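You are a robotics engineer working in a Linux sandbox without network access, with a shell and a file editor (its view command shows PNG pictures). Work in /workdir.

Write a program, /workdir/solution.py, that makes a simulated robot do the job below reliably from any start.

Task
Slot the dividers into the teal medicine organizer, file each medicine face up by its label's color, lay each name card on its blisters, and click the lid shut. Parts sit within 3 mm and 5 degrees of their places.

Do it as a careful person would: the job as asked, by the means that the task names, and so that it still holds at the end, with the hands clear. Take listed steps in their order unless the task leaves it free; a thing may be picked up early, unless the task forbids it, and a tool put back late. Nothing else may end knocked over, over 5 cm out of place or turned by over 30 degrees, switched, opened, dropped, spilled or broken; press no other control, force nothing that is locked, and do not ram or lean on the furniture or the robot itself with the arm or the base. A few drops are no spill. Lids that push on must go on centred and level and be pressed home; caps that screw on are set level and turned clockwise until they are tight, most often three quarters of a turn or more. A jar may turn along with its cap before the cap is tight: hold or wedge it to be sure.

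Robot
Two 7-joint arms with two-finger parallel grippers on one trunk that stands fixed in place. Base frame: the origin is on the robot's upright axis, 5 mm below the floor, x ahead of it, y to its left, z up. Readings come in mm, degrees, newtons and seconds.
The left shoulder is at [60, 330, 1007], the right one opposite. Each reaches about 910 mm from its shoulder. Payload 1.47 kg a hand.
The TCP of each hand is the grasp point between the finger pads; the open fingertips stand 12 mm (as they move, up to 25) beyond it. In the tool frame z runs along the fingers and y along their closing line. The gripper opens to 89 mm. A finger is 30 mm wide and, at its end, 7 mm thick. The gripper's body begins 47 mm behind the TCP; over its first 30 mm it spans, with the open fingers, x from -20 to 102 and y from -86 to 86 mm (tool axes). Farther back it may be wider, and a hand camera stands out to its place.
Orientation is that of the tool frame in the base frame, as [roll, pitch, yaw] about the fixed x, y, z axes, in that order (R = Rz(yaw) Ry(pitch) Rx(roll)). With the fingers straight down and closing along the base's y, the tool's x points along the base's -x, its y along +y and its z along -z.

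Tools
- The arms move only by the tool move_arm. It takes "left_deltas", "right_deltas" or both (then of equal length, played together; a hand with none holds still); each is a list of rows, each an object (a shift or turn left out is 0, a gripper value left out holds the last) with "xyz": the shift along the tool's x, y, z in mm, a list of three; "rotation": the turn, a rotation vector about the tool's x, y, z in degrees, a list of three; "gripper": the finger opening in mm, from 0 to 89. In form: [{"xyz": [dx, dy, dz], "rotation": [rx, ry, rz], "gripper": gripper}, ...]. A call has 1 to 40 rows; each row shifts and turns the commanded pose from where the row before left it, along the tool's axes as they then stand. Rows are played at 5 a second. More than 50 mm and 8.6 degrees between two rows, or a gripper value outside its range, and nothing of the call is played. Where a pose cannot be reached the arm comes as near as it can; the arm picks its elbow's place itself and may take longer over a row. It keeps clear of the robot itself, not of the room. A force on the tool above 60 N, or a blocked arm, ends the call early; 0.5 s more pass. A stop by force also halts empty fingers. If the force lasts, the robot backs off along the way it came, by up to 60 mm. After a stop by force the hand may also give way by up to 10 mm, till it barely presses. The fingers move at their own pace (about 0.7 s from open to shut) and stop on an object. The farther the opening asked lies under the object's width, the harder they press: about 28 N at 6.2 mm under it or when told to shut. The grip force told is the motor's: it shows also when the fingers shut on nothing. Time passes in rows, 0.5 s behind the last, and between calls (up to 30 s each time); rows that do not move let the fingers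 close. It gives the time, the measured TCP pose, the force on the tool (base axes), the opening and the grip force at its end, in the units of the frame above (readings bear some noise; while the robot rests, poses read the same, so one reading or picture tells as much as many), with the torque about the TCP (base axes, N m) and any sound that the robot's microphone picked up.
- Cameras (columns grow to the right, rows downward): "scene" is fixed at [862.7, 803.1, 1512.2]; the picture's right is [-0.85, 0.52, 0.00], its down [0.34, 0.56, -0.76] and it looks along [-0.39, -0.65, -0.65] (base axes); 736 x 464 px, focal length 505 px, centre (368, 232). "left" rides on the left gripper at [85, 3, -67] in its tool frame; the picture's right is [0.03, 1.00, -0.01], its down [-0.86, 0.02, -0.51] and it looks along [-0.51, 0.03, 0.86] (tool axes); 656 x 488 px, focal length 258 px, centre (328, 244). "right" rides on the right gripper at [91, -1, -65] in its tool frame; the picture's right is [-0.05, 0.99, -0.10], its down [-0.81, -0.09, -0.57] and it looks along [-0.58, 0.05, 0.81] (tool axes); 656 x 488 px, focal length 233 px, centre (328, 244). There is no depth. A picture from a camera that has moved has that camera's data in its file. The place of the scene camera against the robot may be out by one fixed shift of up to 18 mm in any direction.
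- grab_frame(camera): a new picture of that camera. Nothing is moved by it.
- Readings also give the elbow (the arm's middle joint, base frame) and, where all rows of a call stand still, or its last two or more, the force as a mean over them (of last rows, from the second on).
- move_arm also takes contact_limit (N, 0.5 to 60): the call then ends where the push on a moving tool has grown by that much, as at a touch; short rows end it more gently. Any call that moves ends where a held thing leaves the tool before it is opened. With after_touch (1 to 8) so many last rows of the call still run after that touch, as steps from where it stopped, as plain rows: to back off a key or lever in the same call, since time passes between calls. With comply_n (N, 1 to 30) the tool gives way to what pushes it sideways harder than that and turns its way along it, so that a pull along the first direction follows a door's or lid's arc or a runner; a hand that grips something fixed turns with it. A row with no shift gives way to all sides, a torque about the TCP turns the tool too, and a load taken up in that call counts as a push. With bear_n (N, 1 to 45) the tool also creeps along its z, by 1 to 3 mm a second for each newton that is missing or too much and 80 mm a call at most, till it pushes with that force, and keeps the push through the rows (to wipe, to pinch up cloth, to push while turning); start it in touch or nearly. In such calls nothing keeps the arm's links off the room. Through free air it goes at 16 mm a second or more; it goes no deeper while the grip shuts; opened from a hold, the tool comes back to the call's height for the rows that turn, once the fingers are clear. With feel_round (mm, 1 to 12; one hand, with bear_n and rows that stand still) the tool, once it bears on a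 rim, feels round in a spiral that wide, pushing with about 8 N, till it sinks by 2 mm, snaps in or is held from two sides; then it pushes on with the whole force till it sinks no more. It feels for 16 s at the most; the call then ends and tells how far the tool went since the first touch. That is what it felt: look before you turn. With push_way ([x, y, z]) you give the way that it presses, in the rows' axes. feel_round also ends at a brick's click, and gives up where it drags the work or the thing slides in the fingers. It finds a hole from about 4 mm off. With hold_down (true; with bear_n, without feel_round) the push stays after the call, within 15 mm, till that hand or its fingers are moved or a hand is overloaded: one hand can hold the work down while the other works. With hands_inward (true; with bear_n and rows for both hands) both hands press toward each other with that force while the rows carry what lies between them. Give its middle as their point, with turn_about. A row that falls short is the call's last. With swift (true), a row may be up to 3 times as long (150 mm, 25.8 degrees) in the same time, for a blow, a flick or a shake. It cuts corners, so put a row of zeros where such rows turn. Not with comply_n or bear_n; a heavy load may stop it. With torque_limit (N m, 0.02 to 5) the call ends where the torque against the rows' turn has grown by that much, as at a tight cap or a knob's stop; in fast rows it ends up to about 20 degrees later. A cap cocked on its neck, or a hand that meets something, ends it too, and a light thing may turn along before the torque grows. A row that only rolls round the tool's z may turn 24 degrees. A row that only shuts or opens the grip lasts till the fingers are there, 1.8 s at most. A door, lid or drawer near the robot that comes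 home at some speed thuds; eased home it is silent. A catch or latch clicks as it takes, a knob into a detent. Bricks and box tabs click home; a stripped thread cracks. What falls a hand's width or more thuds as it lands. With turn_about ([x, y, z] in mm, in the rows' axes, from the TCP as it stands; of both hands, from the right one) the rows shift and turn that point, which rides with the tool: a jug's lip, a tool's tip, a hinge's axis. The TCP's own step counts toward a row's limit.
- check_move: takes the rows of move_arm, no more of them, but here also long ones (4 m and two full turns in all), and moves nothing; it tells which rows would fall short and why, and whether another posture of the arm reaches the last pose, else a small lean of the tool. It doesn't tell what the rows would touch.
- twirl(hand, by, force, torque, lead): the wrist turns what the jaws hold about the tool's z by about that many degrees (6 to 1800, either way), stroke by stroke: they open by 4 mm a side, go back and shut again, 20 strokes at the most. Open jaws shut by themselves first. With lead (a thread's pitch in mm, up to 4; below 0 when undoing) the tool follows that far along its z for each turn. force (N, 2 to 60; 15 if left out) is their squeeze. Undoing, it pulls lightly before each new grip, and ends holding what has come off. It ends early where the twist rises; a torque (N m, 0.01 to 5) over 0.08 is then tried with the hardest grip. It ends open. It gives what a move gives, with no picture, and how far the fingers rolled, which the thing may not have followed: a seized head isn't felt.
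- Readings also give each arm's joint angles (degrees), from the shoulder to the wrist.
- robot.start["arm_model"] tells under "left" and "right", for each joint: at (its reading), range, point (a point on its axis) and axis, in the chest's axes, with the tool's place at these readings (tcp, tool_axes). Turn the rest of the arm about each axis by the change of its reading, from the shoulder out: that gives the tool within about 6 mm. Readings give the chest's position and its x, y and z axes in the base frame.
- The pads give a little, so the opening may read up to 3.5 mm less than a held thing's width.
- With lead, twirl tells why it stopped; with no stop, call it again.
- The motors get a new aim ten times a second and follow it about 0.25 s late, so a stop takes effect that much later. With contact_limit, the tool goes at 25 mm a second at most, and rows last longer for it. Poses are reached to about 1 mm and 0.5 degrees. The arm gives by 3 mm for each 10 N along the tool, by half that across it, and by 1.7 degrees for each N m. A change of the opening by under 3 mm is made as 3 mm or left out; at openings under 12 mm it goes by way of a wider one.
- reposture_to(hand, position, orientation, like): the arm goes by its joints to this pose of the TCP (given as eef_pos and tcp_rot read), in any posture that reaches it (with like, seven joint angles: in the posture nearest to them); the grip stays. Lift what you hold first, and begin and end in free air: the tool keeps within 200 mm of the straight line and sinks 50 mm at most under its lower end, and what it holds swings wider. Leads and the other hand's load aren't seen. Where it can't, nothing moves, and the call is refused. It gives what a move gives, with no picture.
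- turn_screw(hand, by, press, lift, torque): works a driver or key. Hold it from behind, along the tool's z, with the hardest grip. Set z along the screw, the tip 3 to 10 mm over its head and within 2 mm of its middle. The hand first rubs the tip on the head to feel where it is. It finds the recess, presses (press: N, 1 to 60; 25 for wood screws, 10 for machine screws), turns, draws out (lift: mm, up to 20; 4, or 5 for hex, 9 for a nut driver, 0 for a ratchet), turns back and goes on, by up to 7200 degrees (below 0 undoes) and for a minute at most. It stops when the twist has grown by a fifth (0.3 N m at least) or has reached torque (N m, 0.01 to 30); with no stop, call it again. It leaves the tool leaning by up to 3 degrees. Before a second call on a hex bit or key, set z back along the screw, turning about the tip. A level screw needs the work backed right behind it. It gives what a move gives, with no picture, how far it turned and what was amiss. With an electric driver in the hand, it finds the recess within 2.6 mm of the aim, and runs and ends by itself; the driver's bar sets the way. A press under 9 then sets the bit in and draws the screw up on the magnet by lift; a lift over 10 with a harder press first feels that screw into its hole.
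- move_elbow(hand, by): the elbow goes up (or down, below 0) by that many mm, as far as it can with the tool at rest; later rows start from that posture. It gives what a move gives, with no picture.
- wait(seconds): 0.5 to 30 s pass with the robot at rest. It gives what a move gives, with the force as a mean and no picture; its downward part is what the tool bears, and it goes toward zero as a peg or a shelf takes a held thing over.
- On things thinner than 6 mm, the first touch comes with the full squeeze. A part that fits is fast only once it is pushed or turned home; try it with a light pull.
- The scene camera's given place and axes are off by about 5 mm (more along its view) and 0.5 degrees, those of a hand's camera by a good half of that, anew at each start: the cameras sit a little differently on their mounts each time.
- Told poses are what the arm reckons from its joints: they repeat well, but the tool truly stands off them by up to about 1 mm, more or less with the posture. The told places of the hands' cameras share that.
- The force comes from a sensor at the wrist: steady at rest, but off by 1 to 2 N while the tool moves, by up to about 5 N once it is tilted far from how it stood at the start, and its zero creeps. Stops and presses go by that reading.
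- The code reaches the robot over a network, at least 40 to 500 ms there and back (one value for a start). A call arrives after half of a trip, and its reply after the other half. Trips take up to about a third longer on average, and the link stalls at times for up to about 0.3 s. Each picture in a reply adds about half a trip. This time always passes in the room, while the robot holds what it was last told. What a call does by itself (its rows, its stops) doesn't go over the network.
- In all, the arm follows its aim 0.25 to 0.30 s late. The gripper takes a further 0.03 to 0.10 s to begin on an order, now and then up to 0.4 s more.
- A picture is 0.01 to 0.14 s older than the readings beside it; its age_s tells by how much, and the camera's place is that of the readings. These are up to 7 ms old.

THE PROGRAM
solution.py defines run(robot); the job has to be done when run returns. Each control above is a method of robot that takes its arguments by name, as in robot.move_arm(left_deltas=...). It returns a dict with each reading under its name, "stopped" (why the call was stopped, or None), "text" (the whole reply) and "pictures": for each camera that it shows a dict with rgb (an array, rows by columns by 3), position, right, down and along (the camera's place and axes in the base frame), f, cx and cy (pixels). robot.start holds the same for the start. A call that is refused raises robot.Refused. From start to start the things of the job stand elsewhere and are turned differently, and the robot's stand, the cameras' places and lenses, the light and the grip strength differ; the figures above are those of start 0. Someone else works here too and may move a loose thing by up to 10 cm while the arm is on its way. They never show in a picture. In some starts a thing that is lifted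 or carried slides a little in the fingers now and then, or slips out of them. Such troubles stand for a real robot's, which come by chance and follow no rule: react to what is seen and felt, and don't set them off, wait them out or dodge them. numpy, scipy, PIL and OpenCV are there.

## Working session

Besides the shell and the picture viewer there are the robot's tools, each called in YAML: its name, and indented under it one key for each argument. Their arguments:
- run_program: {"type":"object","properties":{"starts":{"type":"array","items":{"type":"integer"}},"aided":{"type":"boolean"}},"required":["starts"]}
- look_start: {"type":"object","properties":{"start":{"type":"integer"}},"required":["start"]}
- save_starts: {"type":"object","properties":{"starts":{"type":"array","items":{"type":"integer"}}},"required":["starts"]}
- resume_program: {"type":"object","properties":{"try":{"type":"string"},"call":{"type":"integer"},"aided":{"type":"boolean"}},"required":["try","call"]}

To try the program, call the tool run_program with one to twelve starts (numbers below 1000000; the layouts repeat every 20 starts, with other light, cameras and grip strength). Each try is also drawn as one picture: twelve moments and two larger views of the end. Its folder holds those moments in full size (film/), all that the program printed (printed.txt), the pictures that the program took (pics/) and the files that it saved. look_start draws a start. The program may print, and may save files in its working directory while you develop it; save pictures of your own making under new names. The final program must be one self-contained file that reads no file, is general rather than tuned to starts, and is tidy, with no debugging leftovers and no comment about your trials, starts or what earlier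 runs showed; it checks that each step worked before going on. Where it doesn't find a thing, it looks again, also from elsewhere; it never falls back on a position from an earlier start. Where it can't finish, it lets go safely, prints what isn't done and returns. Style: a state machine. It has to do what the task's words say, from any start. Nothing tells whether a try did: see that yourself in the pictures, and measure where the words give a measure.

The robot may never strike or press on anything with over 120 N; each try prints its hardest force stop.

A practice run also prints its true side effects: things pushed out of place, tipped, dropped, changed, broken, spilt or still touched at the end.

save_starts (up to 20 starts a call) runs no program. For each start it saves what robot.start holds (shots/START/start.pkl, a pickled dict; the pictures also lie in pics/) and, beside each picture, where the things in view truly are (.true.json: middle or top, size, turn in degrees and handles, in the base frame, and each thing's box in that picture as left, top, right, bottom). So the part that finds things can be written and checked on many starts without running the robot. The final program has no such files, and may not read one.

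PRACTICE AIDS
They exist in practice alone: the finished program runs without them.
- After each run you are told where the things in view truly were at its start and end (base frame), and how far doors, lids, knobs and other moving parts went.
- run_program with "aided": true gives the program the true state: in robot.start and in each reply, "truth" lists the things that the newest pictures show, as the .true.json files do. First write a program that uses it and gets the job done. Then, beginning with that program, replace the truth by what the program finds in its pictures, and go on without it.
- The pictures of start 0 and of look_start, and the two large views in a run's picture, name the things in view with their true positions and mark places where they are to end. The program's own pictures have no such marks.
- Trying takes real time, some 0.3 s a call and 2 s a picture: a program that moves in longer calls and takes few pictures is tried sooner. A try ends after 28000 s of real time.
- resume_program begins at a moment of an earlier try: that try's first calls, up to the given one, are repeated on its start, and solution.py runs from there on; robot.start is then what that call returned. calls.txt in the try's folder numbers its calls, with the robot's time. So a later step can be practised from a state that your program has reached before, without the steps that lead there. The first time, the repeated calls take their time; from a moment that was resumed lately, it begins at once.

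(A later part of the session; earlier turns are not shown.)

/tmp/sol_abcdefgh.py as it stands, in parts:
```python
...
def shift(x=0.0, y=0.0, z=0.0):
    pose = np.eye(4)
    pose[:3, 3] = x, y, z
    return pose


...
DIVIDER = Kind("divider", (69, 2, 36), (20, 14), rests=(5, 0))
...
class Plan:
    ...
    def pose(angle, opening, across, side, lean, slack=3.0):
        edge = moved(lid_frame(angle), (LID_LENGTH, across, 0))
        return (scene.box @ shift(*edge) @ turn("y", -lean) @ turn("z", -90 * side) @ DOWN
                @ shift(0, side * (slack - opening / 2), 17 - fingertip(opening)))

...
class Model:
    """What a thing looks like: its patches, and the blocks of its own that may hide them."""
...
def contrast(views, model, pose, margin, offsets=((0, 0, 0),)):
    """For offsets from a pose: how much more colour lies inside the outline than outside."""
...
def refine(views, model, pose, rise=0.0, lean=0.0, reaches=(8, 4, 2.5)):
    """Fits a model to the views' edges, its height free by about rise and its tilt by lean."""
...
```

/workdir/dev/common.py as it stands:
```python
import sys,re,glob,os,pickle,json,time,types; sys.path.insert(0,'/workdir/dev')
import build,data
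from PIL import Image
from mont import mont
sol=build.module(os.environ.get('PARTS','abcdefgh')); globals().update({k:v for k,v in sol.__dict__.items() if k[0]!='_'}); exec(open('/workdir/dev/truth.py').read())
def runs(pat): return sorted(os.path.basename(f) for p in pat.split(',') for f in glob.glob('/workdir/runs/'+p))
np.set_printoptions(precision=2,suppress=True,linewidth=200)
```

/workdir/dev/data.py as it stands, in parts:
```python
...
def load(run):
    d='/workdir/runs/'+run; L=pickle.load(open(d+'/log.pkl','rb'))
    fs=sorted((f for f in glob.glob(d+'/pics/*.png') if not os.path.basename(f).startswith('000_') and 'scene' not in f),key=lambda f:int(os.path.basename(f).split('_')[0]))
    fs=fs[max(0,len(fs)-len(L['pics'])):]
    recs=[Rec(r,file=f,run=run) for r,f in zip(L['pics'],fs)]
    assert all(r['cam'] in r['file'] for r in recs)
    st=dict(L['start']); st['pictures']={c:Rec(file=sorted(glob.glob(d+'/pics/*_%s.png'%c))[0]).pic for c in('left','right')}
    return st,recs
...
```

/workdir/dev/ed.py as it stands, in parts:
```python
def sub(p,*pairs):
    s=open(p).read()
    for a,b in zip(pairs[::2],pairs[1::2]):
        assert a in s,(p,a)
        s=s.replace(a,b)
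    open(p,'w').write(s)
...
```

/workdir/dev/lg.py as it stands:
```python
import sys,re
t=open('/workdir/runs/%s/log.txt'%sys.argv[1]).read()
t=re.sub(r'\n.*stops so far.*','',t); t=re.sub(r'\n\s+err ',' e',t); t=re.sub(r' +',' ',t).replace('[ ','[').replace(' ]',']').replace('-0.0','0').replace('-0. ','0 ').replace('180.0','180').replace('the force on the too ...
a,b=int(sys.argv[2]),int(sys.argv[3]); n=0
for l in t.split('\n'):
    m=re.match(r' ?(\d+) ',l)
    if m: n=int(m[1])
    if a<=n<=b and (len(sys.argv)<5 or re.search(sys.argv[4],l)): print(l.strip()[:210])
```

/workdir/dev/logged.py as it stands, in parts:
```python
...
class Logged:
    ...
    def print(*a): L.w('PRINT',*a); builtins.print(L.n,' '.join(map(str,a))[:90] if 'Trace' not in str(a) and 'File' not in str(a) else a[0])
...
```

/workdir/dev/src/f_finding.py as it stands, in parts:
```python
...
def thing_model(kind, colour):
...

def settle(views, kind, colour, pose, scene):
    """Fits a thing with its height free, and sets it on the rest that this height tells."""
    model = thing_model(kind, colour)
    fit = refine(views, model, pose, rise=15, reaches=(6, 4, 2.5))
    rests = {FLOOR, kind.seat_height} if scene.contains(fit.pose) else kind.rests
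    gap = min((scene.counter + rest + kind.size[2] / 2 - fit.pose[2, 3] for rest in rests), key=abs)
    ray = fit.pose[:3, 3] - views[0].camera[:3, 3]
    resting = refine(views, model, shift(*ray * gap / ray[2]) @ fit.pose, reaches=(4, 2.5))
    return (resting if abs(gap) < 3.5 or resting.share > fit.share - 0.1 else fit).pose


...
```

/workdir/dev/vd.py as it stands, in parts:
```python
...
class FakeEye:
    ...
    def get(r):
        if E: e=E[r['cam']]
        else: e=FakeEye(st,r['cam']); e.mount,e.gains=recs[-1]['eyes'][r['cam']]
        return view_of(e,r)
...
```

```bash
cd /workdir/dev && cat > /tmp/q.py <<'E'
import pickle,numpy as np,itertools
R=pickle.load(open('/workdir/tmp/slide.pkl','rb')); S=np.arange(-25,25.1,.5)
for mg,cr,wre in itertools.product((.8,1.5),(.25,.5,1),(1,2,3)):
    E=[];Mg=[]
    for run,n,s,c in R:
        g=lambda *k:c.get(k,0)
        y=g('r',mg,cr,0)+wre*g('r',mg,cr,1); y=np.convolve(y,(1,2,3,2,1),'same')/9; E.append(S[y.argmax()]); Mg.append(y[abs(S)<3].max()-y[abs(S)>4].max())
    E=np.array(E); print(mg,cr,wre,(abs(E)>3).sum(),(abs(E)>1.6).sum(),round(E.std(),2),np.round(np.sort(Mg)[:5],1))
E
python3 /tmp/q.py; cat t_meas.py; cat src/g_fallen.py
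```

```text
0.8 0.25 1 1 13 0.9 [0.3 0.5 1.8 4.1 4.1]
0.8 0.25 2 1 12 0.88 [0.5 7.4 7.7 8.  8.4]
0.8 0.25 3 1 12 0.88 [ 0.5 10.2 12.  12.2 14.6]
0.8 0.5 1 2 11 0.87 [-0.   0.6  0.7  2.8  3. ]
0.8 0.5 2 1 11 0.82 [0.6 6.3 6.6 6.9 7. ]
0.8 0.5 3 1 11 0.82 [ 0.6 10.4 10.6 10.8 13.2]
0.8 1 1 3 14 2.02 [-3.  -0.9 -0.2  0.5  0.7]
0.8 1 2 1 11 1.86 [-1.2  0.5  3.1  3.1  3.1]
0.8 1 3 0 11 0.83 [0.5 0.5 5.4 5.4 5.8]
1.5 0.25 1 0 12 0.87 [1.  2.6 3.7 4.3 4.3]
1.5 0.25 2 0 11 0.84 [1.  8.  8.2 8.4 8.8]
1.5 0.25 3 0 10 0.84 [ 1.  11.1 11.7 11.7 12.1]
1.5 0.5 1 0 10 0.85 [1.1 2.6 3.7 4.2 4.6]
1.5 0.5 2 0 10 0.83 [ 1.1  8.3  8.6  8.9 12.6]
1.5 0.5 3 0 10 0.83 [ 1.1 12.4 12.5 12.9 18.5]
1.5 1 1 0 10 0.81 [0.8 1.6 1.8 1.9 1.9]
1.5 1 2 0 10 0.79 [1.6 4.5 6.1 6.4 6.5]
1.5 1 3 0 10 0.79 [1.6 7.2 9.5 9.5 9.9]
import os; os.environ['OMP_NUM_THREADS']='1'
from vd import *
from multiprocessing import Pool
def one(run):
    out=[]
    try: recs,get=all_views(run)
    except Exception as e: return out
    for g in groups(recs,sys.argv[2].split(',')):
        g=g[:2]; r=g[-1]
        if len(g)<2 or not r['truth'] or tilt(r['thing'])>15: continue
        V=[get(q) for q in g]; sc=scene_at(r,V); k,c,seat,_=r['errands'][r['errand']]; k=KINDS[k]; t=target(r)
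        if t is None: continue
        if r['state']=='check': th=Thing(k,c,sc.box@level(*seat[:3,3],round(heading(inv(sc.box)@t.pose)/90)*90)); V=[v.behind(sc.box@sc.contents()) for v in V]
        else:
            th=Thing(k,c,r['thing']); sc.things=[u for u in sc.things if apart(u.pose,th.pose)>1]; V=[v.behind(sc.obstacles(lid=False)) for v in V]
        f=measure(V,th,sc); there=apart(t.pose,th.pose)<10 and t.tilt<10
        out.append((run,r['n'],k.name,there,f and f.share,f and (inv(r['tool'])@f.pose-inv(r['tool'])@t.pose)[:3,3]))
    return out
cv2.setNumThreads(1)
R=sum(Pool(2).map(one,runs(sys.argv[1]),1),[])
for k in KINDS:
    A=[r for r in R if r[2]==k and r[3] and r[4]]
    if A: E=np.array([r[5] for r in A]); print(k,len(A),np.sort([r[4] for r in A])[:5],E.mean(0),E.std(0),np.abs(E).max(0))
for r in R:
    if (r[3] and not r[4]) or (r[4] and norm(r[5])>3): print(r)
# --------------------------------------------------------------------------
# Things that have fallen and lie any way up
# --------------------------------------------------------------------------

VOXEL = 3.0


def body_model(kind, colour):
    """A thing's silhouette as a block, from whichever side."""
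    patches = []
    for frame in [turn("x", a) for a in (0, 90, 180, 270)] + [turn("y", a) for a in (90, 270)]:
        size = np.abs(kind.size @ frame[:3, :3])
        if min(size[:2]) > 5:
            patches.append(Patch(FAINT if kind is DIVIDER else colour,
                                 frame @ shift(z=size[2] / 2), size))
    return Model(patches)


def section(size, margin):
    """Points all over the level section of a block, short of its sides by a margin."""
    return np.array([(x, y, 0) for x in spread(size[0] - 2 * margin, 1.5)
                     for y in spread(size[1] - 2 * margin, 1.5)])


def coloured(views, colour, points):
    """How much each point seems to have a colour, in the views that show it."""
    total, weights = 0.3, 1.0
    for view in views:
        weight = view.shows(points) * (1000 / norm(points - view.camera[:3, 3], axis=1)) ** 2
        total = total + weight * sample(view.tint(colour), view.project(points))
        weights = weights + weight
    return total / weights


def blankness(views, pose):
    """How plain and white a divider's face would be at that pose."""
    frame, size = DIVIDER.broadside
    return coloured(views, "blank", moved(pose @ frame, section(size, 3))).mean()


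def fallen_guesses(views, kind, colour, scene):
    """Poses at which a thing's section fills space that has its colour in all views."""
    frame, size = kind.broadside
    grid = moved(scene.box, np.mgrid[-170:200:VOXEL, -450:480:VOXEL, 2:50:VOXEL].transpose(1, 2, 3, 0))
    cloud = np.float32([coloured(views, colour, slab.reshape(-1, 3)) for slab in grid])
    cloud = cloud.reshape(grid.shape[:3])
    samples = section(size, 3), Patch(colour, frame, size + 3, spacing=1).points
    bins, options = [spread(29 * VOXEL, VOXEL)[1:] - VOXEL / 2] * 3, []
    tips = [turn("x", a) for a in range(-75, 91, 15)] + [turn("y", a) for a in range(-75, 91, 15) if a]
    for yaw, tip in itertools.product(range(0, 180, 12), tips):
        axes = turn("z", yaw) @ tip
        inside, outside = (np.histogramdd(moved(axes, s), bins)[0] / len(s) for s in samples)
        ratings = fftconvolve(cloud, np.float32(inside - 0.8 * outside), "same")
        lowest = np.abs(axes[2, :3]) @ size / 2 - 4
        ratings[grid[..., 2] < scene.counter + lowest] = 0
        middle = grid.reshape(-1, 3)[ratings.argmax()]
        options.append((ratings.max(), level(*middle, heading(scene.box)) @ axes @ inv(frame)))
    guesses = []
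    for _, pose in sorted(options, key=lambda option: -option[0]):
        if sum(apart(pose, other) < 20 for other in guesses) < 4:
            guesses.append(pose)
    return guesses[:32]


def squareness(views, pose):
    """How much squarer a divider's corners are at its top than at its bottom, where they are cut."""
    sums = np.full((2, 2), 50.0)
    for view in views:
        own = refine([view], body_model(DIVIDER, "white"), pose, rise=6, lean=6, reaches=(3, 2)).pose
        for end, (row, edge) in itertools.product((-1, 1), enumerate((-1, 1))):
            points = moved(own, [(end * (34.5 - inset), 0, edge * (18 - inset)) for inset in (4, 0.7, -1.5)])
            if view.shows(points).all():
                inside, corner, outside = sample(view.rgb, view.project(points))
                step = outside - inside
                sums[row] += np.array([(corner - inside) @ step, step @ step]) / (1 + step @ step / 1600)
    bottom, top = sums[:, 0] / sums[:, 1]
    return bottom - top


def measure_fallen(views, thing, scene):
    """Fits a fallen thing freely, lays it level if it nearly is, and tells its top from its bottom."""
    kind, model = thing.kind, body_model(thing.kind, thing.colour)
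    pose = refine(views, model, thing.pose, rise=30, lean=30, reaches=(8, 6, 4, 2.5)).pose
    axis = np.abs(pose[2, :3]).argmax()
    if abs(pose[2, axis]) > np.cos(np.radians(6)):
        levelling = spin(np.degrees(np.cross(pose[:3, axis], (0, 0, np.sign(pose[2, axis])))))
        pose[:3, :3] = levelling[:3, :3] @ pose[:3, :3]
        pose = refine(views, model, pose, rise=30, reaches=(4, 2.5)).pose
        rests = (FLOOR, RIM) if scene.contains(pose) else (0, HOLDER.size[2])
        gap = min((scene.counter + rest + kind.size[axis] / 2 - pose[2, 3] for rest in rests), key=abs)
        pose = refine(views, model, shift(z=gap * (abs(gap) < 4)) @ pose, reaches=(4, 2.5)).pose
    fit = vetted(views, model, pose)
    fill = blankness(views, pose)
    if fit.share < 0.68 or fit.count < 60 or fill < 0.5:
        return None
    return replace(fit, pose=pose @ turn("x", 180 * (squareness(views, pose) < 0)),
                   rating=refine(views, model, pose, reaches=(2.5,)).share * fill ** 2)


def find_fallen(views, kind, colour, scene):
    """Where things of that kind and colour lie other than upright, the plainest first."""
    fits = [measure_fallen(near, Thing(kind, colour, guess), scene)
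            for guess in fallen_guesses(views, kind, "blank", scene) if (near := nearest(views, guess, 5))]
    things = []
    for fit in sorted(filter(None, fits), key=lambda fit: -fit.rating):
        if fit.rating > 0.28 and all(apart(fit.pose, thing.pose) > 45 for thing in things):
            things.append(Thing(kind, colour, fit.pose))
    return [thing for thing in things if thing.fallen]


def with_fallen(views, standing, scene):
    """The fallen dividers, and those of the standing ones that are not just their edges."""
    screens = [*scene.box @ scene.contents(), *(t.pose @ swollen(DIVIDER.block, 1) for t in standing)]
    fallen = find_fallen([view.behind(screens) for view in views], DIVIDER, "white", scene)
    plates = np.reshape([thing.block for thing in fallen], (-1, 4, 4))
    return fallen + [thing for thing in standing
                     if clearance(thing.pose @ block((-9, 9), (-1, 1), (8, 14)), plates) > 2]
```

```bash
cd /workdir/dev && cat ed.py && time python3 t_meas.py '009_*,012_*,016_*,018_*,024_*,027_*' approach
```

```text
def sub(p,*pairs):
    s=open(p).read()
    for a,b in zip(pairs[::2],pairs[1::2]):
        assert a in s,(p,a)
        s=s.replace(a,b)
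    open(p,'w').write(s)
def between(p,a,b,new):
    s=open(p).read(); i=s.index(a); j=s.index(b,i+1) if b else len(s)
    open(p,'w').write(s[:i]+new+s[j:])
divider 138 [0.67 0.68 0.74 0.77 0.78] [ 0.19 -0.04  0.  ] [0.77 0.69 0.09] [4.13 2.7  0.67]
carton 31 [0.39 0.46 0.47 0.52 0.54] [-0.08 -0.1  -0.02] [0.6  0.55 0.09] [1.24 1.35 0.28]
tub 31 [0.48 0.49 0.52 0.57 0.59] [-0.3  -0.02 -0.  ] [0.51 0.55 0.01] [1.31 1.15 0.05]
pot 29 [0.33 0.4  0.41 0.43 0.44] [-0.17  0.06 -0.13] [0.87 0.63 0.2 ] [2.33 1.73 0.82]
blister bundle 94 [0.5  0.73 0.73 0.76 0.76] [-0.22 -0.12 -0.08] [0.62 0.54 0.17] [1.6  1.5  0.31]
name card 41 [0.44 0.61 0.63 0.64 0.64] [ 0.25 -0.05  0.21] [0.72 0.62 0.8 ] [2.05 1.38 2.26]
('012_start304', 95, 'pot', True, None, None)
('024_start311', 279, 'name card', True, None, None)
('024_start313', 403, 'divider', True, None, None)
('027_start420', 223, 'name card', True, np.float64(0.6857142857142857), array([-2.05, -0.68,  2.26]))
('027_start422', 32, 'divider', True, np.float64(0.7934782608695652), array([-4.13, -0.01,  0.01]))
('027_start422', 126, 'divider', np.False_, np.float64(0.6847826086956522), array([16.85,  0.94,  0.03]))
('027_start429', 50, 'divider', True, None, None)
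real	0m46.261s
user	1m27.632s
sys	0m1.120s
```

```bash
cd /workdir/dev && cat vd.py logged.py truth.py build.py
```

```text
from common import *
from data import load
from mont import mont
class FakeEye:
    def __init__(s,st,name):
        s.arm=Arm(types.SimpleNamespace(start=st),name); s.told_mount=inv(s.arm.pose)@camera_pose(st['pictures'][name]); s.mount=s.told_mount.copy(); s.gains=np.ones(3)
def view_of(eye,r):
    eye.arm.opening=r['opening']; return View(eye,r.pic)
def draw(view,model,pose,S=2,im=None,col=(255,0,0),reach=None):
    if im is None: im=cv2.resize(view.rgb.astype(np.uint8),None,fx=S,fy=S,interpolation=cv2.INTER_CUBIC)
    def dot(p,c): cv2.circle(im,tuple(np.round(((p+.5)*S-.5)*16).astype(int).tolist()),14,c,-1,cv2.LINE_AA,4)
    for patch,o in (model.outlines(view,pose) if model else []):
        for p in view.project(moved(pose,o[0])): dot(p,col)
    if reach:
        e=find_edges(view,model,pose,reach)
        for p,w in zip(e.pixels,e.weights):
            if w>.3: dot(p,(0,255,0))
    return im
def crop(im,view,point,w,h,S):
    u,v=((view.project(point)+.5)*S).astype(int); return Image.fromarray(im).crop((u-w//2,v-h//2,u+w//2,v+h//2))
KINDS={k.name:k for k in (DIVIDER,CARTON,TUB,POT,BUNDLE,CARD)}
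LABELS={c:(ROWS[r],COLUMNS[k]) for c,(r,k) in TRUE_CELLS.items()}
def scene_of(r,B):
    return Scene(box=B,lid=r['lid'],labels=LABELS,errands=[Errand(KINDS[k],c,seat,0,done) for k,c,seat,done in r['errands']])
def held_screen(r):
    return [r['tool']@inv(r['hold'])@swollen(KINDS[r['errands'][r['errand']][0]].block,2)] if r['holding'] else []
def eyes_of(run,st):
    MO=pickle.load(open('/workdir/tmp/mounts2.pkl','rb')); E={}
    for name in('left','right'): e=E[name]=FakeEye(st,name); e.mount,e.gains,_=MO[run,name]
    return E
def target(r):
    k,c=r['errands'][r['errand']][:2]; k=KINDS[k]; T=[t for t in true_things(r['truth']) if t.kind is k and t.colour==c]
    ref=r['thing'] if r['state']=='approach' else r['tool'] if r['holding'] else r['box']@r['errands'][r['errand']][2]
    return min(T,key=lambda t:apart(t.pose,ref)) if T else None
def own_eyes(run,st,recs):
    E={}
    for name in('left','right'):
        e=E[name]=Eye(types.SimpleNamespace(start=st),Arm(types.SimpleNamespace(start=st),name))
        V=[view_of(e,r) for r in recs if r['state']=='survey' and r['cam']==name][:3]
        e.find_mount(V); e.balance(V[0],find_organizer(V[0]).pose)
    return E
def topdown(view,pose,half=60,S=3):
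    g=np.arange(-half,half,1/S); P=np.stack(np.broadcast_arrays(-g[:,None],-g[None,:],0),-1)
    return Image.fromarray(np.clip(sample(view.rgb,view.project(moved(pose,P)))*view.eye.gains,0,255).astype(np.uint8))
KINDS['divider holder']=HOLDER
def views_at(run,ns):
    """views and the scene of the pictures numbered ns"""
    st,recs=load(run); R={r['n']:r for r in recs}; V=[]
    for n in ns:
        r=R[n]; e=FakeEye(st,r['cam']); e.mount,e.gains=r['eyes'][r['cam']]; V.append(view_of(e,r))
    sc=Scene(box=r['box'],lid=r['lid'],labels=LABELS,errands=list_errands(LABELS),things=[Thing(KINDS[k],c,p) for k,c,p in r['things']])
    for e,q in zip(sc.errands,r['errands']): e.done=q[3]
    return V,sc,r
def raw_views(run,names,opening):
    """views of a run without a log"""
    from data import Rec
    d='/workdir/runs/%s/pics/'%run; E={}; st=pickle.load(open('/workdir/shots/%s/start.pkl'%run.split('start')[1],'rb'))
    for name in('left','right'):
        e=E[name]=Eye(types.SimpleNamespace(start=st),Arm(types.SimpleNamespace(start=st),name))
        V=[View(e,Rec(file=f).pic) for f in sorted(glob.glob(d+'*_%s.png'%name))[1:7]]
        e.find_mount(V); box=find_organizer(V[0]).pose; e.balance(V[0],box); sc=Scene(box=box,labels=LABELS,errands=list_errands(LABELS)); sc.box=fit_organizer(V[:1],sc).pose
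        e.arm.opening=opening
    return [View(E[f[f.rindex('_')+1:-4]],Rec(file=f).pic) for n in names for f in glob.glob(d+'%03d_*.png'%n)],sc
def all_views(run):
    """every picture of a run as (rec, view, scene)"""
    st,recs=load(run); E=None if recs and 'eyes' in recs[0] else own_eyes(run,st,recs)
    def get(r):
        if E: e=E[r['cam']]
        else: e=FakeEye(st,r['cam']); e.mount,e.gains=recs[-1]['eyes'][r['cam']]
        return view_of(e,r)
    return recs,get
def scene_at(r,views):
    sc=Scene(box=r['box'],lid=r['lid'],labels=LABELS,errands=list_errands(LABELS),things=[Thing(KINDS[k],c,p) for k,c,p in r.get('things',[])])
    B=true_box(r['truth'] or []); sc.box=sc.box if B is None else B
    for e,q in zip(sc.errands,r['errands']): e.done=q[3]
    return sc
def groups(recs,states):
    return [g for k,g in ((k,list(g)) for k,g in itertools.groupby(recs,lambda r:r['state'])) if k in states]
import pickle, builtins, copy, traceback, time as _time
class Logged:
    def __init__(s,r):
        s.r=r; s.start=r.start; s.Refused=r.Refused; s.f=open('log.txt','w'); s.n=0; s.pics=[]; s.job=None; s.state=''
    def w(s,*a): builtins.print(*a,file=s.f,flush=True)
    def move_arm(s,**k):
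        s.n+=1; l=(inject(s,k) if 'inject' in globals() else None) or s.r.move_arm(**k); h='left' if 'left_deltas' in k else 'right'; rows=k[h+'_deltas']
        f=lambda v:' '.join('%.1f'%x for x in v)
        s.w('%3d %5.1f %s n%-2d'%(s.n,l['time_s'],h[0],len(rows)),f(l[h+'_eef_pos']),'|',f(l[h+'_tcp_rot']),'| F',f(l[h+'_force']),'| g',f([r['gripper'] for r in rows if 'gripper' in r]),'o',l[h+'_opening'],l[h+'_gripper_force'],'el %.0f j %.0f %.0f %.0f %.0f tw %.0f'%(l[h+'_elbow'][2],*np.take(l[h+'_joint angles'],[0,1,2,4]),l[h+'_joint angles'][6]+180),' '.join('%s=%s'%(a[:4],b) for a,b in k.items() if 'deltas' not in a),'STOP '+l['stopped'][11:].replace('the force on the tool changed by as much as was asked','force').replace('the commanded pose is now the measured one','')[:90] if l['stopped'] else '')
        for ln in l['text'].split('\n'):
            if not ln.startswith(('time_s','left_','right_','chest','truth','stopped in','stops so far')) and 'joints allow' not in ln: s.w('      TEXT',ln[:200])
        return l
    def __getattr__(s,name):
        def call(**k):
            s.n+=1; l=getattr(s.r,name)(**k); s.w('%3d'%s.n,name,str(k)[:80],l.get('stopped')); return l
        return call
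    def grab_frame(s,camera):
        s.n+=1; l=s.r.grab_frame(camera=camera); j=s.job
        s.pics.append(dict(eyes={a.name:(e.mount,e.gains) for a,e in j.eyes.items()},n=s.n,cam=camera,state=s.state,truth=l.get('truth'),opening=j.arm.opening if j.arm else 89,tool=j.arm.pose if j.arm else None,holding=bool(j.held),hold=j.held.hold if j.held else j.plan.grips[0].hold if j.plan else None,
            errand=j.scene.errands.index(j.errand) if j.errand else None,thing=j.thing.pose if j.thing else None,box=j.scene.box,lid=j.scene.lid,
            things=[(t.kind.name,t.colour,t.pose) for t in j.scene.things],errands=[(e.kind.name,e.colour,e.seat,e.done) for e in j.scene.errands]))
        s.w('%3d pic'%s.n,camera); return l
def run(robot):
    global print
    if 'RESUME' in globals(): robot.start['pictures']={c:robot.grab_frame(camera=c)['pictures'][c] for c in('left','right')}
    L=Logged(robot); job=L.job=Job(L)
    if 'RESUME' in globals(): RESUME(job)
    def print(*a): L.w('PRINT',*a); builtins.print(L.n,' '.join(map(str,a))[:90] if 'Trace' not in str(a) and 'File' not in str(a) else a[0])
    for st in State:
        if hasattr(job,st.value):
            def wrapped(f=getattr(job,st.value),name=st.value):
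                L.state=name; t=_time.process_time()
                if name!='choose': L.w('--',name,job.errand if name=='approach' else '', 'cost %.0f lean %.0f'%(job.plan.cost,tilt(job.thing.pose@job.plan.grips[0].hold@DOWN)) if name=='approach' else '')
                return f()
            setattr(job,st.value,wrapped)
    for a in job.arms:
        def follow(path,*x,a=a,f=a.follow,**k):
            r=f(path,*x,**k); L.w('      err',np.round((inv(path[-1])@a.pose)[:3,3],1),np.round(spin_of(inv(path[-1])@a.pose),1)); return r
        a.follow=follow
    global fit_organizer,measure,measure_fallen
    def fo(views,scene,f=fit_organizer):
        r=f(views,scene); B=true_box(L.pics[-1]['truth'] or [])
        L.w('      BOX %.2f %d'%(r.share,r.count),'moved %.1f'%apart(r.pose,scene.box),*([] if B is None else ['E',np.round((inv(B)@r.pose)[:3,3],1),round(heading(inv(B)@r.pose),1)])); return r
    def rep(tag,r,kind,colour):
        T=[t for t in true_things(L.pics[-1]['truth'] or []) if t.kind is kind and t.colour==colour]
        if r is None: return L.w('     ',tag,kind.name,None)
        E=inv(min(T,key=lambda t:apart(t.pose,r.pose)).pose)@r.pose if T else None
        L.w('     ',tag,kind.name,'%.2f %d'%(r.share,r.count),'off %.1f %.1f'%job.scene.offset(r.pose,job.errand),*([] if E is None else ['E',np.round(E[:3,3],1),round(wrap(heading(E),180),1)*(not kind.round)]))
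    def me(views,thing,scene,f=measure):
        r=f(views,thing,scene); rep('FIT' if L.state=='approach' else 'CHK',r,thing.kind,thing.colour); return r
    fit_organizer,measure,measure_fallen=fo,me,(lambda *a,f=measure_fallen:me(*a,f=f) if L.state=="approach" else f(*a))
    try: job.run()
    except Exception: print(traceback.format_exc()[-600:])
    else:
        T=robot.grab_frame(camera='scene').get('truth'); B=true_box(T or [])
        if B is not None:
            sc=Scene(box=B); o=[]
            for t in true_things(T):
                if t.kind is not HOLDER: o.append((*min(sc.offset(t.pose,e) for e in job.scene.errands if e.wants(t)),t.tilt,t.colour[:2]+t.kind.name[0]))
            o.sort(reverse=True); L.w('END',o); builtins.print('END n%d'%len(o),*('%s %.1f'%(x[3],x[0]) for x in o[:3]),'yaw %.0f tilt %d'%(max(x[1] for x in o),max(x[2] for x in o)))
    finally:
        pickle.dump(dict(pics=L.pics,start={k:v for k,v in robot.start.items() if k!='pictures'}),open('log.pkl','wb'))
NAMES={'divider holder':(HOLDER,'wood'),'white divider':(DIVIDER,'white'),'cold and cough carton':(CARTON,'red'),'antacid tub':(TUB,'purple'),'lip gel pot':(POT,'yellow'),
 'blue blister bundle':(BUNDLE,'blue'),'green blister bundle':(BUNDLE,'green'),'pink blister bundle':(BUNDLE,'pink'),
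 'cramp relief card':(CARD,'blue'),'gas relief card':(CARD,'green'),'allergy relief card':(CARD,'pink')}
TRUE_CELLS={'pink':(0,0),'green':(0,1),'blue':(0,2),'yellow':(1,0),'purple':(1,1),'red':(1,2)}
def true_box(truth):
    for t in truth:
        if t['name']=='teal medicine organizer': return level(*t['centre'][:2],(t['centre'][2]+sum(t['foot_top_z']))/3-21,t['yaw']+90)@shift(.5)
def true_things(truth):
    out=[]
    for t in truth:
        if t['name'] in NAMES:
            k,c=NAMES[t['name']]
            th=Thing(k,c,level(*t['centre'][:2],(t['centre'][2]+sum(t['foot_top_z']))/3,0 if k.round else t['yaw']+(90 if k is DIVIDER else 0))); th.tilt=t['tilt']; out.append(th)
    return out
def true_errands():
    E=[Errand(DIVIDER,'white',shift(x,y,FLOOR+18),0) for x in ROWS[::-1] for y in SLOTS[::-1]]
    for c,k in MEDICINES.items():
        r,col=TRUE_CELLS[c]; E.append(Errand(k,c,level(ROWS[r],COLUMNS[col],FLOOR+k.size[2]/2,-90),1))
    for c,k in MEDICINES.items():
        r,col=TRUE_CELLS[c]
        if k is BUNDLE: E.append(Errand(CARD,c,level(ROWS[r],COLUMNS[col],FLOOR+21.2+.75,-90),2))
    return E
import sys,glob
def source(parts):
    return ''.join(open(f).read() for f in sorted(glob.glob('/workdir/dev/src/*.py')) if f.split('/')[-1][0] in parts)
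def module(parts='abcdefgh'):
    import types
    m=types.ModuleType('sol'); sys.modules['sol']=m
    s=source(parts); open('/tmp/sol_%s.py'%parts,'w').write(s)
    exec(compile(s,'/tmp/sol_%s.py'%parts,'exec'),m.__dict__); return m
if __name__=='__main__':
    s=source(sys.argv[1]).rstrip()+'\n'
    for f in sys.argv[2:]: s+='\n\n'+open(f).read()
    compile(s,'s','exec'); open('/workdir/solution.py','w').write(s); print(s.count('\n'),'lines')
```

```bash
cd /workdir/dev && python3 - <<'E'
from ed import *
sub('src/f_finding.py','''def settle(views, kind, colour, pose, scene):''','''def slid(views, pose):
    """A divider's pose, moved along its length to where its edges show best, its ends above all."""
    patches, steps = thing_model(DIVIDER, "white").patches, np.arange(-25, 25.1, 0.5)
    ratings = contrast(views, Model(patches + patches[1:2]), pose, 1.5, np.outer(steps, pose[:3, 0]))
    return pose @ shift(steps[np.convolve(ratings, (1, 2, 3, 2, 1), "same").argmax()])


def settle(views, kind, colour, pose, scene):''',
'''    return (resting if abs(gap) < 3.5 or resting.share > fit.share - 0.1 else fit).pose
''','''    pose = (resting if abs(gap) < 3.5 or resting.share > fit.share - 0.1 else fit).pose
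    return slid(views, pose) if kind is DIVIDER else pose
''')
E
python3 t_meas.py '009_*,012_*,016_*,018_*,024_*,027_*' approach | grep divider
python3 t_meas.py '027_*' check 
python3 - <<'E'
from ed import *
sub('src/f_finding.py','return slid(views, pose) if kind is DIVIDER else pose','return refine(views, model, slid(views, pose), reaches=(2.5,)).pose if kind is DIVIDER else pose')
E
python3 t_meas.py '009_*,012_*,016_*,018_*,024_*,027_*' approach | grep divider
python3 t_meas.py '027_*' check | grep divider
```

```text
divider 138 [0.67 0.68 0.74 0.77 0.78] [ 0.12 -0.04  0.01] [0.7  0.69 0.09] [2.91 2.7  0.67]
('024_start313', 403, 'divider', True, None, None)
('027_start429', 50, 'divider', True, None, None)
divider 48 [0.67 0.68 0.71 0.82 0.84] [ 0.2  -0.11 -0.01] [0.9  0.48 0.06] [2.93 1.05 0.39]
carton 12 [0.7  0.72 0.72 0.72 0.76] [-0.04  0.01  0.01] [0.6  0.48 0.08] [1.03 1.   0.23]
tub 12 [0.58 0.58 0.58 0.6  0.62] [ 0.01 -0.29 -0.  ] [0.67 0.26 0.  ] [1.66 0.74 0.02]
pot 12 [0.38 0.54 0.57 0.57 0.6 ] [ 0.07  0.13 -0.04] [0.69 0.5  0.38] [1.66 1.01 0.8 ]
blister bundle 36 [0.55 0.76 0.77 0.77 0.77] [-0.48 -0.25 -0.04] [0.66 0.56 0.16] [1.52 1.42 0.33]
name card 5 [0.67 0.69 0.7  0.86 0.99] [-0.24 -0.34  0.15] [0.74 0.83 0.23] [1.17 1.38 0.56]
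divider 138 [0.67 0.68 0.71 0.77 0.77] [ 0.22 -0.04  0.  ] [0.67 0.69 0.09] [2.92 2.7  0.67]
('024_start313', 403, 'divider', True, None, None)
('027_start429', 50, 'divider', True, None, None)
divider 48 [0.67 0.68 0.71 0.82 0.84] [ 0.19 -0.11 -0.01] [0.91 0.48 0.06] [2.9  1.06 0.39]
```

```bash
cd /workdir/dev && python3 - <<'E'
from ed import *
sub('src/f_finding.py','return refine(views, model, slid(views, pose), reaches=(2.5,)).pose if kind is DIVIDER else pose','return slid(views, pose) if kind is DIVIDER else pose')
sub('t_meas.py',"(inv(r['tool'])@f.pose-inv(r['tool'])@t.pose)[:3,3]))","(inv(r['tool'])@f.pose-inv(r['tool'])@t.pose)[:3,3],f and (inv(t.pose)@f.pose)[:3,3]))","norm(r[5])>3","norm(r[5])>float((sys.argv+[3])[3])")
E
python3 t_meas.py '009_*,012_*,016_*,018_*,024_*,027_*' approach 1.7 | grep divider
python3 t_meas.py '027_*' check 1.7| grep divider
```

```text
divider 138 [0.67 0.68 0.74 0.77 0.78] [ 0.12 -0.04  0.01] [0.7  0.69 0.09] [2.91 2.7  0.67]
('009_start116', 48, 'divider', True, np.float64(0.8804347826086957), array([-0.99, -1.74,  0.66]), array([ 1.  , -1.73, -0.67]))
('009_start120', 162, 'divider', True, np.float64(0.7717391304347826), array([ 0.08, -2.7 ,  0.  ]), array([0.09, 2.7 , 0.  ]))
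('024_start311', 33, 'divider', True, np.float64(0.9565217391304348), array([ 1.61, -0.86, -0.  ]), array([1.61, 0.86, 0.  ]))
('024_start313', 387, 'divider', True, np.float64(0.6739130434782609), array([1.21, 2.42, 0.  ]), array([ 1.23, -2.41,  0.  ]))
('024_start313', 403, 'divider', True, None, None, None)
('027_start415', 113, 'divider', True, np.float64(0.782608695652174), array([ 0.44,  2.03, -0.  ]), array([-0.41,  2.04,  0.  ]))
('027_start415', 133, 'divider', True, np.float64(0.7888888888888889), array([ 0.12,  2.09, -0.01]), array([-0.1 ,  2.09,  0.  ]))
('027_start422', 126, 'divider', np.False_, np.float64(0.9021739130434783), array([2.35, 0.79, 0.  ]), array([ 2.36, -0.76,  0.  ]))
('027_start422', 213, 'divider', True, np.float64(0.8135593220338984), array([1.97, 0.76, 0.01]), array([ 1.97, -0.75,  0.  ]))
('027_start422', 231, 'divider', True, np.float64(0.9347826086956522), array([ 2.23, -0.14,  0.01]), array([2.23, 0.17, 0.  ]))
('027_start422', 273, 'divider', True, np.float64(0.967391304347826), array([ 2.05, -0.25, -0.01]), array([2.05, 0.23, 0.  ]))
('027_start422', 291, 'divider', True, np.float64(0.967391304347826), array([ 1.63,  0.77, -0.  ]), array([ 1.64, -0.75,  0.  ]))
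('027_start422', 360, 'divider', True, np.float64(0.9347826086956522), array([ 2.91,  0.13, -0.01]), array([ 2.91, -0.11,  0.  ]))
('027_start429', 50, 'divider', True, None, None, None)
divider 48 [0.67 0.68 0.71 0.82 0.84] [ 0.2  -0.11 -0.01] [0.9  0.48 0.06] [2.93 1.05 0.39]
('027_start422', 209, 'divider', True, np.float64(0.6739130434782609), array([ 2.93, -0.17, -0.01]), array([-2.94, -0.14,  0.  ]))
('027_start422', 227, 'divider', True, np.float64(0.6847826086956522), array([ 2.57, -0.18,  0.  ]), array([2.57, 0.16, 0.  ]))
('027_start422', 287, 'divider', True, np.float64(0.84375), array([ 2.81, -0.81,  0.  ]), array([2.81, 0.81, 0.  ]))
('027_start422', 374, 'divider', True, np.float64(0.9024390243902439), array([ 1.88, -0.34,  0.01]), array([1.88, 0.33, 0.  ]))
```

```bash
cd /workdir/dev && cat src/c_arm.py; python3 lg.py 027_start421 148 160; python3 lg.py 027_start430 128 140
```

```text
# --------------------------------------------------------------------------
# The arms
# --------------------------------------------------------------------------

SLIPPED = "left the tool"   # in the reason for a stop


class Setback(Exception):
    """A step did not work; the job goes on from what is then seen."""


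class Arm:
    """One arm with its gripper. Every move starts from the measured pose."""

    UPPER, FORE, HAND, OFFSET = 297.7, 351.2, 247.0, 76.0
    REACH = 644.0       # of the wrist from the shoulder
    DEAD_ZONE = 12.0    # of the last joint, to either side of the camera facing the shoulder

    def __init__(self, robot, name):
        self.robot, self.name = robot, name
        self.side = 1 if name == "left" else -1
        self.shoulder = np.add(robot.start["chest position"],
                               robot.start["arm_model"][name]["point"][0])
        self.clicks = 0
        self.read(robot.start)

    def read(self, reply):
        self.pose = shift(*reply[self.name + "_eef_pos"])
        self.pose[:3, :3] = Rotation.from_euler(
            "xyz", reply[self.name + "_tcp_rot"], degrees=True).as_matrix()
        self.opening = reply[self.name + "_opening"]
        self.squeeze = reply[self.name + "_gripper_force"]
        self.joints = reply[self.name + "_joint angles"]
        self.support = reply[self.name + "_force"][2]
        self.clicks += "click" in reply.get("text", "")

    def posture(self, pose):
        """With the elbow up: the wrist's distance, and the last joint's turn from 0 to 360."""
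        along = pose[:3, 2]
        flange = pose[:3, 3] - self.HAND * along - self.shoulder
        forearm = unit(flange * (1, 1, 0))
        for _ in range(3):
            outward = unit(forearm - (forearm @ along) * along)
            wrist = flange - self.OFFSET * outward
            reach = norm(wrist)
            bend = (reach ** 2 + self.FORE ** 2 - self.UPPER ** 2) / (2 * reach * self.FORE)
            slope = np.arcsin(wrist[2] / reach) - np.arccos(min(bend, 1)) - np.radians(12.75)
            forearm = np.cos(slope) * unit(wrist * (1, 1, 0)) + (0, 0, np.sin(slope))
        x, y, _ = -outward @ pose[:3, :3]
        return reach, self.side * np.degrees(np.arctan2(y, x)) % 360

    def strain(self, pose):
        """A cost that grows toward the arm's limits and is infinite beyond them."""
        reach, twist = self.posture(pose)
        margin = min(twist, 360 - twist)
        if not 165 < reach < self.REACH or margin < self.DEAD_ZONE:
            return np.inf
        return (max(0, reach - 615) / 8) ** 2 + (max(0, 215 - reach) / 15) ** 2 \
            + (max(0, 30 - margin) / 5) ** 2

    def azimuth(self, point):
        return np.degrees(np.arctan2(point[1] - self.shoulder[1], point[0] - self.shoulder[0]))

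    def pose_at(self, stance):
        """A stance is the tool's point, its twist against the shoulder and its lean."""
        yaw = self.azimuth(stance) + self.side * stance[3]
        return shift(*stance[:3]) @ spin((*stance[4:], 0)) @ turn("z", yaw) @ DOWN

    def stance_of(self, pose, twist=None):
        axis = np.cross((0, 0, -1), pose[:3, 2])
        lean = unit(axis) * np.degrees(np.arctan2(norm(axis), -pose[2, 2]))
        twist = self.posture(pose)[1] if twist is None else twist
        yaw = heading(spin(-lean) @ pose @ DOWN)
        twist += wrap(self.side * (yaw - self.azimuth(pose[:3, 3])) - twist)
        return np.array([*pose[:3, 3], twist, *lean[:2]])

    @property
    def stance(self):
        return self.stance_of(self.pose, self.joints[6] + 180)

    @property
    def winding(self):
        """How far the joints have strayed from the plain posture with the elbow up."""
        swing = self.joints[0] + self.side * self.azimuth(self.pose[:3, 3])
        return max(abs(swing), abs(self.joints[2]), abs(self.joints[4]))

    def play(self, rows, **options):
        """Plays rows; tells why they were stopped, if they were."""
        for first in range(0, len(rows), 40):
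            reply = self.robot.move_arm(**{self.name + "_deltas": rows[first:first + 40]}, **options)
            self.read(reply)
            if reply["stopped"]:
                break
        return reply["stopped"]

    def follow(self, path, opening=None, step=48.0, rest=0, **options):
        rows, here = [], self.pose
        for pose in path:
            way, rotation = pose[:3, 3] - here[:3, 3], spin_of(inv(here) @ pose)
            count = int(max(norm(way) / step, norm(rotation) / 8.4)) + 1
            for i in range(count):
                axes = (here @ spin(rotation * i / count))[:3, :3]
                rows.append({"xyz": (way @ axes / count).tolist(),
                             "rotation": (rotation / count).tolist()})
            here = pose
        if opening is not None:
            rows[0]["gripper"] = float(opening)
        return self.play(rows + [{"xyz": [0, 0, 0]}] * rest, **options)

    def feel(self, path, limit, step=5.0, opening=None):
        """Follows a path slowly, till the tool is stopped near its end or twice at one place."""
        for attempt in range(5):
            before = self.pose
            stopped = self.follow(path, opening, step, contact_limit=limit)
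            rest = apart(self.pose, path[-1])
            if (not stopped or SLIPPED in stopped or rest < 4
                    or (attempt and apart(before, self.pose) < 2.5)):
                break
            path = [pose for pose in path if apart(pose, path[-1]) < rest]
            step = min(step, 2.5)
        return stopped

    def unwind(self, pose):
        """Goes to a pose by the joints, if it can, into the plain posture with the elbow up."""
        angles = Rotation.from_matrix(pose[:3, :3]).as_euler("xyz", degrees=True)
        like = -self.side * self.azimuth(pose[:3, 3]), -35, 0, 125, 0, 90, self.posture(pose)[1] - 180
        with contextlib.suppress(self.robot.Refused):
            self.read(self.robot.reposture_to(hand=self.name, position=pose[:3, 3].tolist(),
                                              orientation=angles.tolist(), like=list(map(float, like))))

    def push(self, distance):
        """Creeps along the tool's axis, whatever it meets."""
        count = int(abs(distance)) + 1
        return self.play([{"xyz": [0, 0, float(distance / count)]}] * count + [{"xyz": [0, 0, 0]}])

    def grip(self, *openings):
        self.play([{"gripper": float(opening)} for opening in openings] + [{"xyz": [0, 0, 0]}])

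    def pinches(self, width):
        """Whether the fingers press on something of that width."""
        return self.squeeze >= 1 and abs(self.opening - width) < min(3, 0.6 * width)


148 251.8 l n3 436.6 405.6 861.0 | 179.9 -0.2 91.6 | F 0.4 0.2 -0.2 | g 35.0 31.1 o 30.8 0.1 el 1304 j -7 -7 -4 -1 tw 261
149 253.2 l n3 436.6 405.6 861.0 | 179.9 -0.2 91.7 | F 0.4 0.1 -0.2 | g 34.9 30.9 o 30.8 0.0 el 1304 j -7 -7 -4 -1 tw 261
150 254.5 l n3 436.6 405.6 861.0 | 179.9 -0.2 91.7 | F 0.2 0.1 -0.3 | g 34.7 30.7 o 30.4 0.0 el 1304 j -7 -7 -4 -1 tw 261
151 255.9 l n3 436.6 405.6 861.0 | 179.9 -0.2 91.7 | F 0.3 0.2 -0.2 | g 34.5 30.5 o 30.4 0.0 el 1304 j -7 -7 -4 -1 tw 261
152 257.3 l n3 436.6 405.6 861.0 | 179.9 -0.2 91.6 | F 0.3 0.1 -0.3 | g 34.2 30.3 o 30.0 0.0 el 1304 j -7 -7 -4 -1 tw 261
153 258.8 l n3 436.6 405.6 861.0 | 179.9 -0.2 91.7 | F 0.3 0.2 -0.4 | g 34.1 30.1 o 30.0 0.0 el 1304 j -7 -7 -4 -1 tw 261
154 260.2 l n3 436.6 405.6 861.0 | 179.9 -0.2 91.6 | F 0.2 0.1 -0.2 | g 33.9 29.9 o 29.6 0.1 el 1304 j -7 -7 -4 -1 tw 261
155 261.7 l n3 436.6 405.6 861.0 | 179.9 -0.2 91.6 | F 0.3 0.2 -0.3 | g 33.7 29.7 o 29.6 0.1 el 1304 j -7 -7 -4 -1 tw 261
156 262.9 l n2 436.6 405.6 861.0 | 179.9 -0.2 91.6 | F 0.2 0.0 -0.3 | g 50.0 o 49.6 0.1 el 1304 j -7 -7 -4 -1 tw 261
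PRINT grasp: the fingers missed the green blister bundle
-- let_go
157 266.2 l n13 436.6 405.7 922.9 | 179.9 -0.2 91.6 | F 0.1 -0.2 -0.2 | g o 49.6 0.1 el 1304 j -7 -13 -4 -1 tw 261 cont=12 e[0.3 0.1 0.1] [0. 0. -0.]
-- search
158 273.0 l n31 540.3 167.8 980.6 | 179.9 -0.2 -118.4 | F -0.1 0.2 -0.2 | g 89.0 o 88.4 0.0 el 1292 j 15 7 4 -0 tw 80 e[-0.9 -0.8 -1.2] [-0.1 0.2 -0.3]
159 pic left
BOX 0.94 547 moved 0.2 E [0.5 0.5 0.4] 0
160 275.1 l n6 498.7 338.6 1008.4 | -179.6 -0.2 -119.0 | F 0.5 0.2 -0.2 | g 89.0 o 88.4 0.1 el 1304 j 5 -8 -6 -0 tw 60 e[-0.7 0.9 1.] [0.4 0.2 -0.]
128 223.1 l n3 439.7 330.8 857.9 | -180 0.1 102.6 | F 0.3 0.3 0.3 | g 35.5 31.4 o 31.1 0.1 el 1302 j -46 -10 46 11 tw 274
129 224.6 l n3 439.7 330.8 857.9 | -180 0.1 102.6 | F 0.1 0.3 0.2 | g 35.2 31.2 o 31.1 0.0 el 1302 j -46 -10 46 11 tw 274
130 226.0 l n3 439.7 330.8 857.9 | -180 0.1 102.6 | F 0.3 0.4 0.4 | g 35.0 31.1 o 31.1 0.0 el 1302 j -46 -10 46 11 tw 274
131 227.5 l n3 439.7 330.8 857.9 | -180 0.1 102.6 | F 0.2 0.5 0.2 | g 34.9 30.9 o 31.1 0.0 el 1302 j -46 -10 46 11 tw 274
132 228.8 l n3 439.7 330.8 857.9 | -180 0.1 102.6 | F 0.1 0.2 0.3 | g 34.7 30.7 o 30.4 0.2 el 1302 j -46 -10 46 11 tw 274
133 230.0 l n3 439.7 330.8 857.9 | -180 0.1 102.6 | F 0.1 0.3 0.3 | g 34.5 30.5 o 30.8 0.1 el 1302 j -46 -10 46 11 tw 274
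134 231.3 l n3 439.7 330.8 857.9 | -180 0.1 102.6 | F 0.2 0.3 0.2 | g 34.2 30.3 o 30.4 0.1 el 1302 j -46 -10 46 11 tw 274
135 232.5 l n3 439.7 330.8 857.9 | -180 0.1 102.6 | F 0.1 0.4 0.2 | g 34.1 30.1 o 29.5 0.1 el 1302 j -46 -10 46 11 tw 274
136 234.0 l n3 439.7 330.8 857.9 | -180 0.1 102.6 | F 0.1 0.3 0.3 | g 33.9 29.9 o 29.5 0.1 el 1302 j -46 -10 46 11 tw 274
137 235.4 l n3 439.7 330.8 857.9 | -180 0.1 102.6 | F 0.1 0.4 0.2 | g 33.7 29.7 o 29.5 0.0 el 1302 j -46 -10 46 11 tw 274
138 236.7 l n2 439.7 330.8 857.9 | -180 0.1 102.6 | F 0.1 0.3 0.4 | g 50.0 o 49.7 0.0 el 1302 j -46 -10 46 11 tw 274
PRINT grasp: the fingers missed the blue blister bundle
-- let_go
139 240.0 l n13 440.1 330.9 920.2 | 179.9 0.1 102.6 | F 0.2 0.3 0.0 | g o 49.7 0.1 el 1297 j -44 -19 41 15 tw 270 cont=12 e[-0.1 0.4 -0.3] [-0.1 0. 0.]
-- search
140 247.5 l n34 437.0 114.2 977.2 | -180 0.1 -129.9 | F 0.3 0.2 0.1 | g 89.0 o 88.7 0.0 el 1304 j 1 -8 28 4 tw 77 e[0.1 -0.2 -0.2] [0. -0.1 0.1]
```

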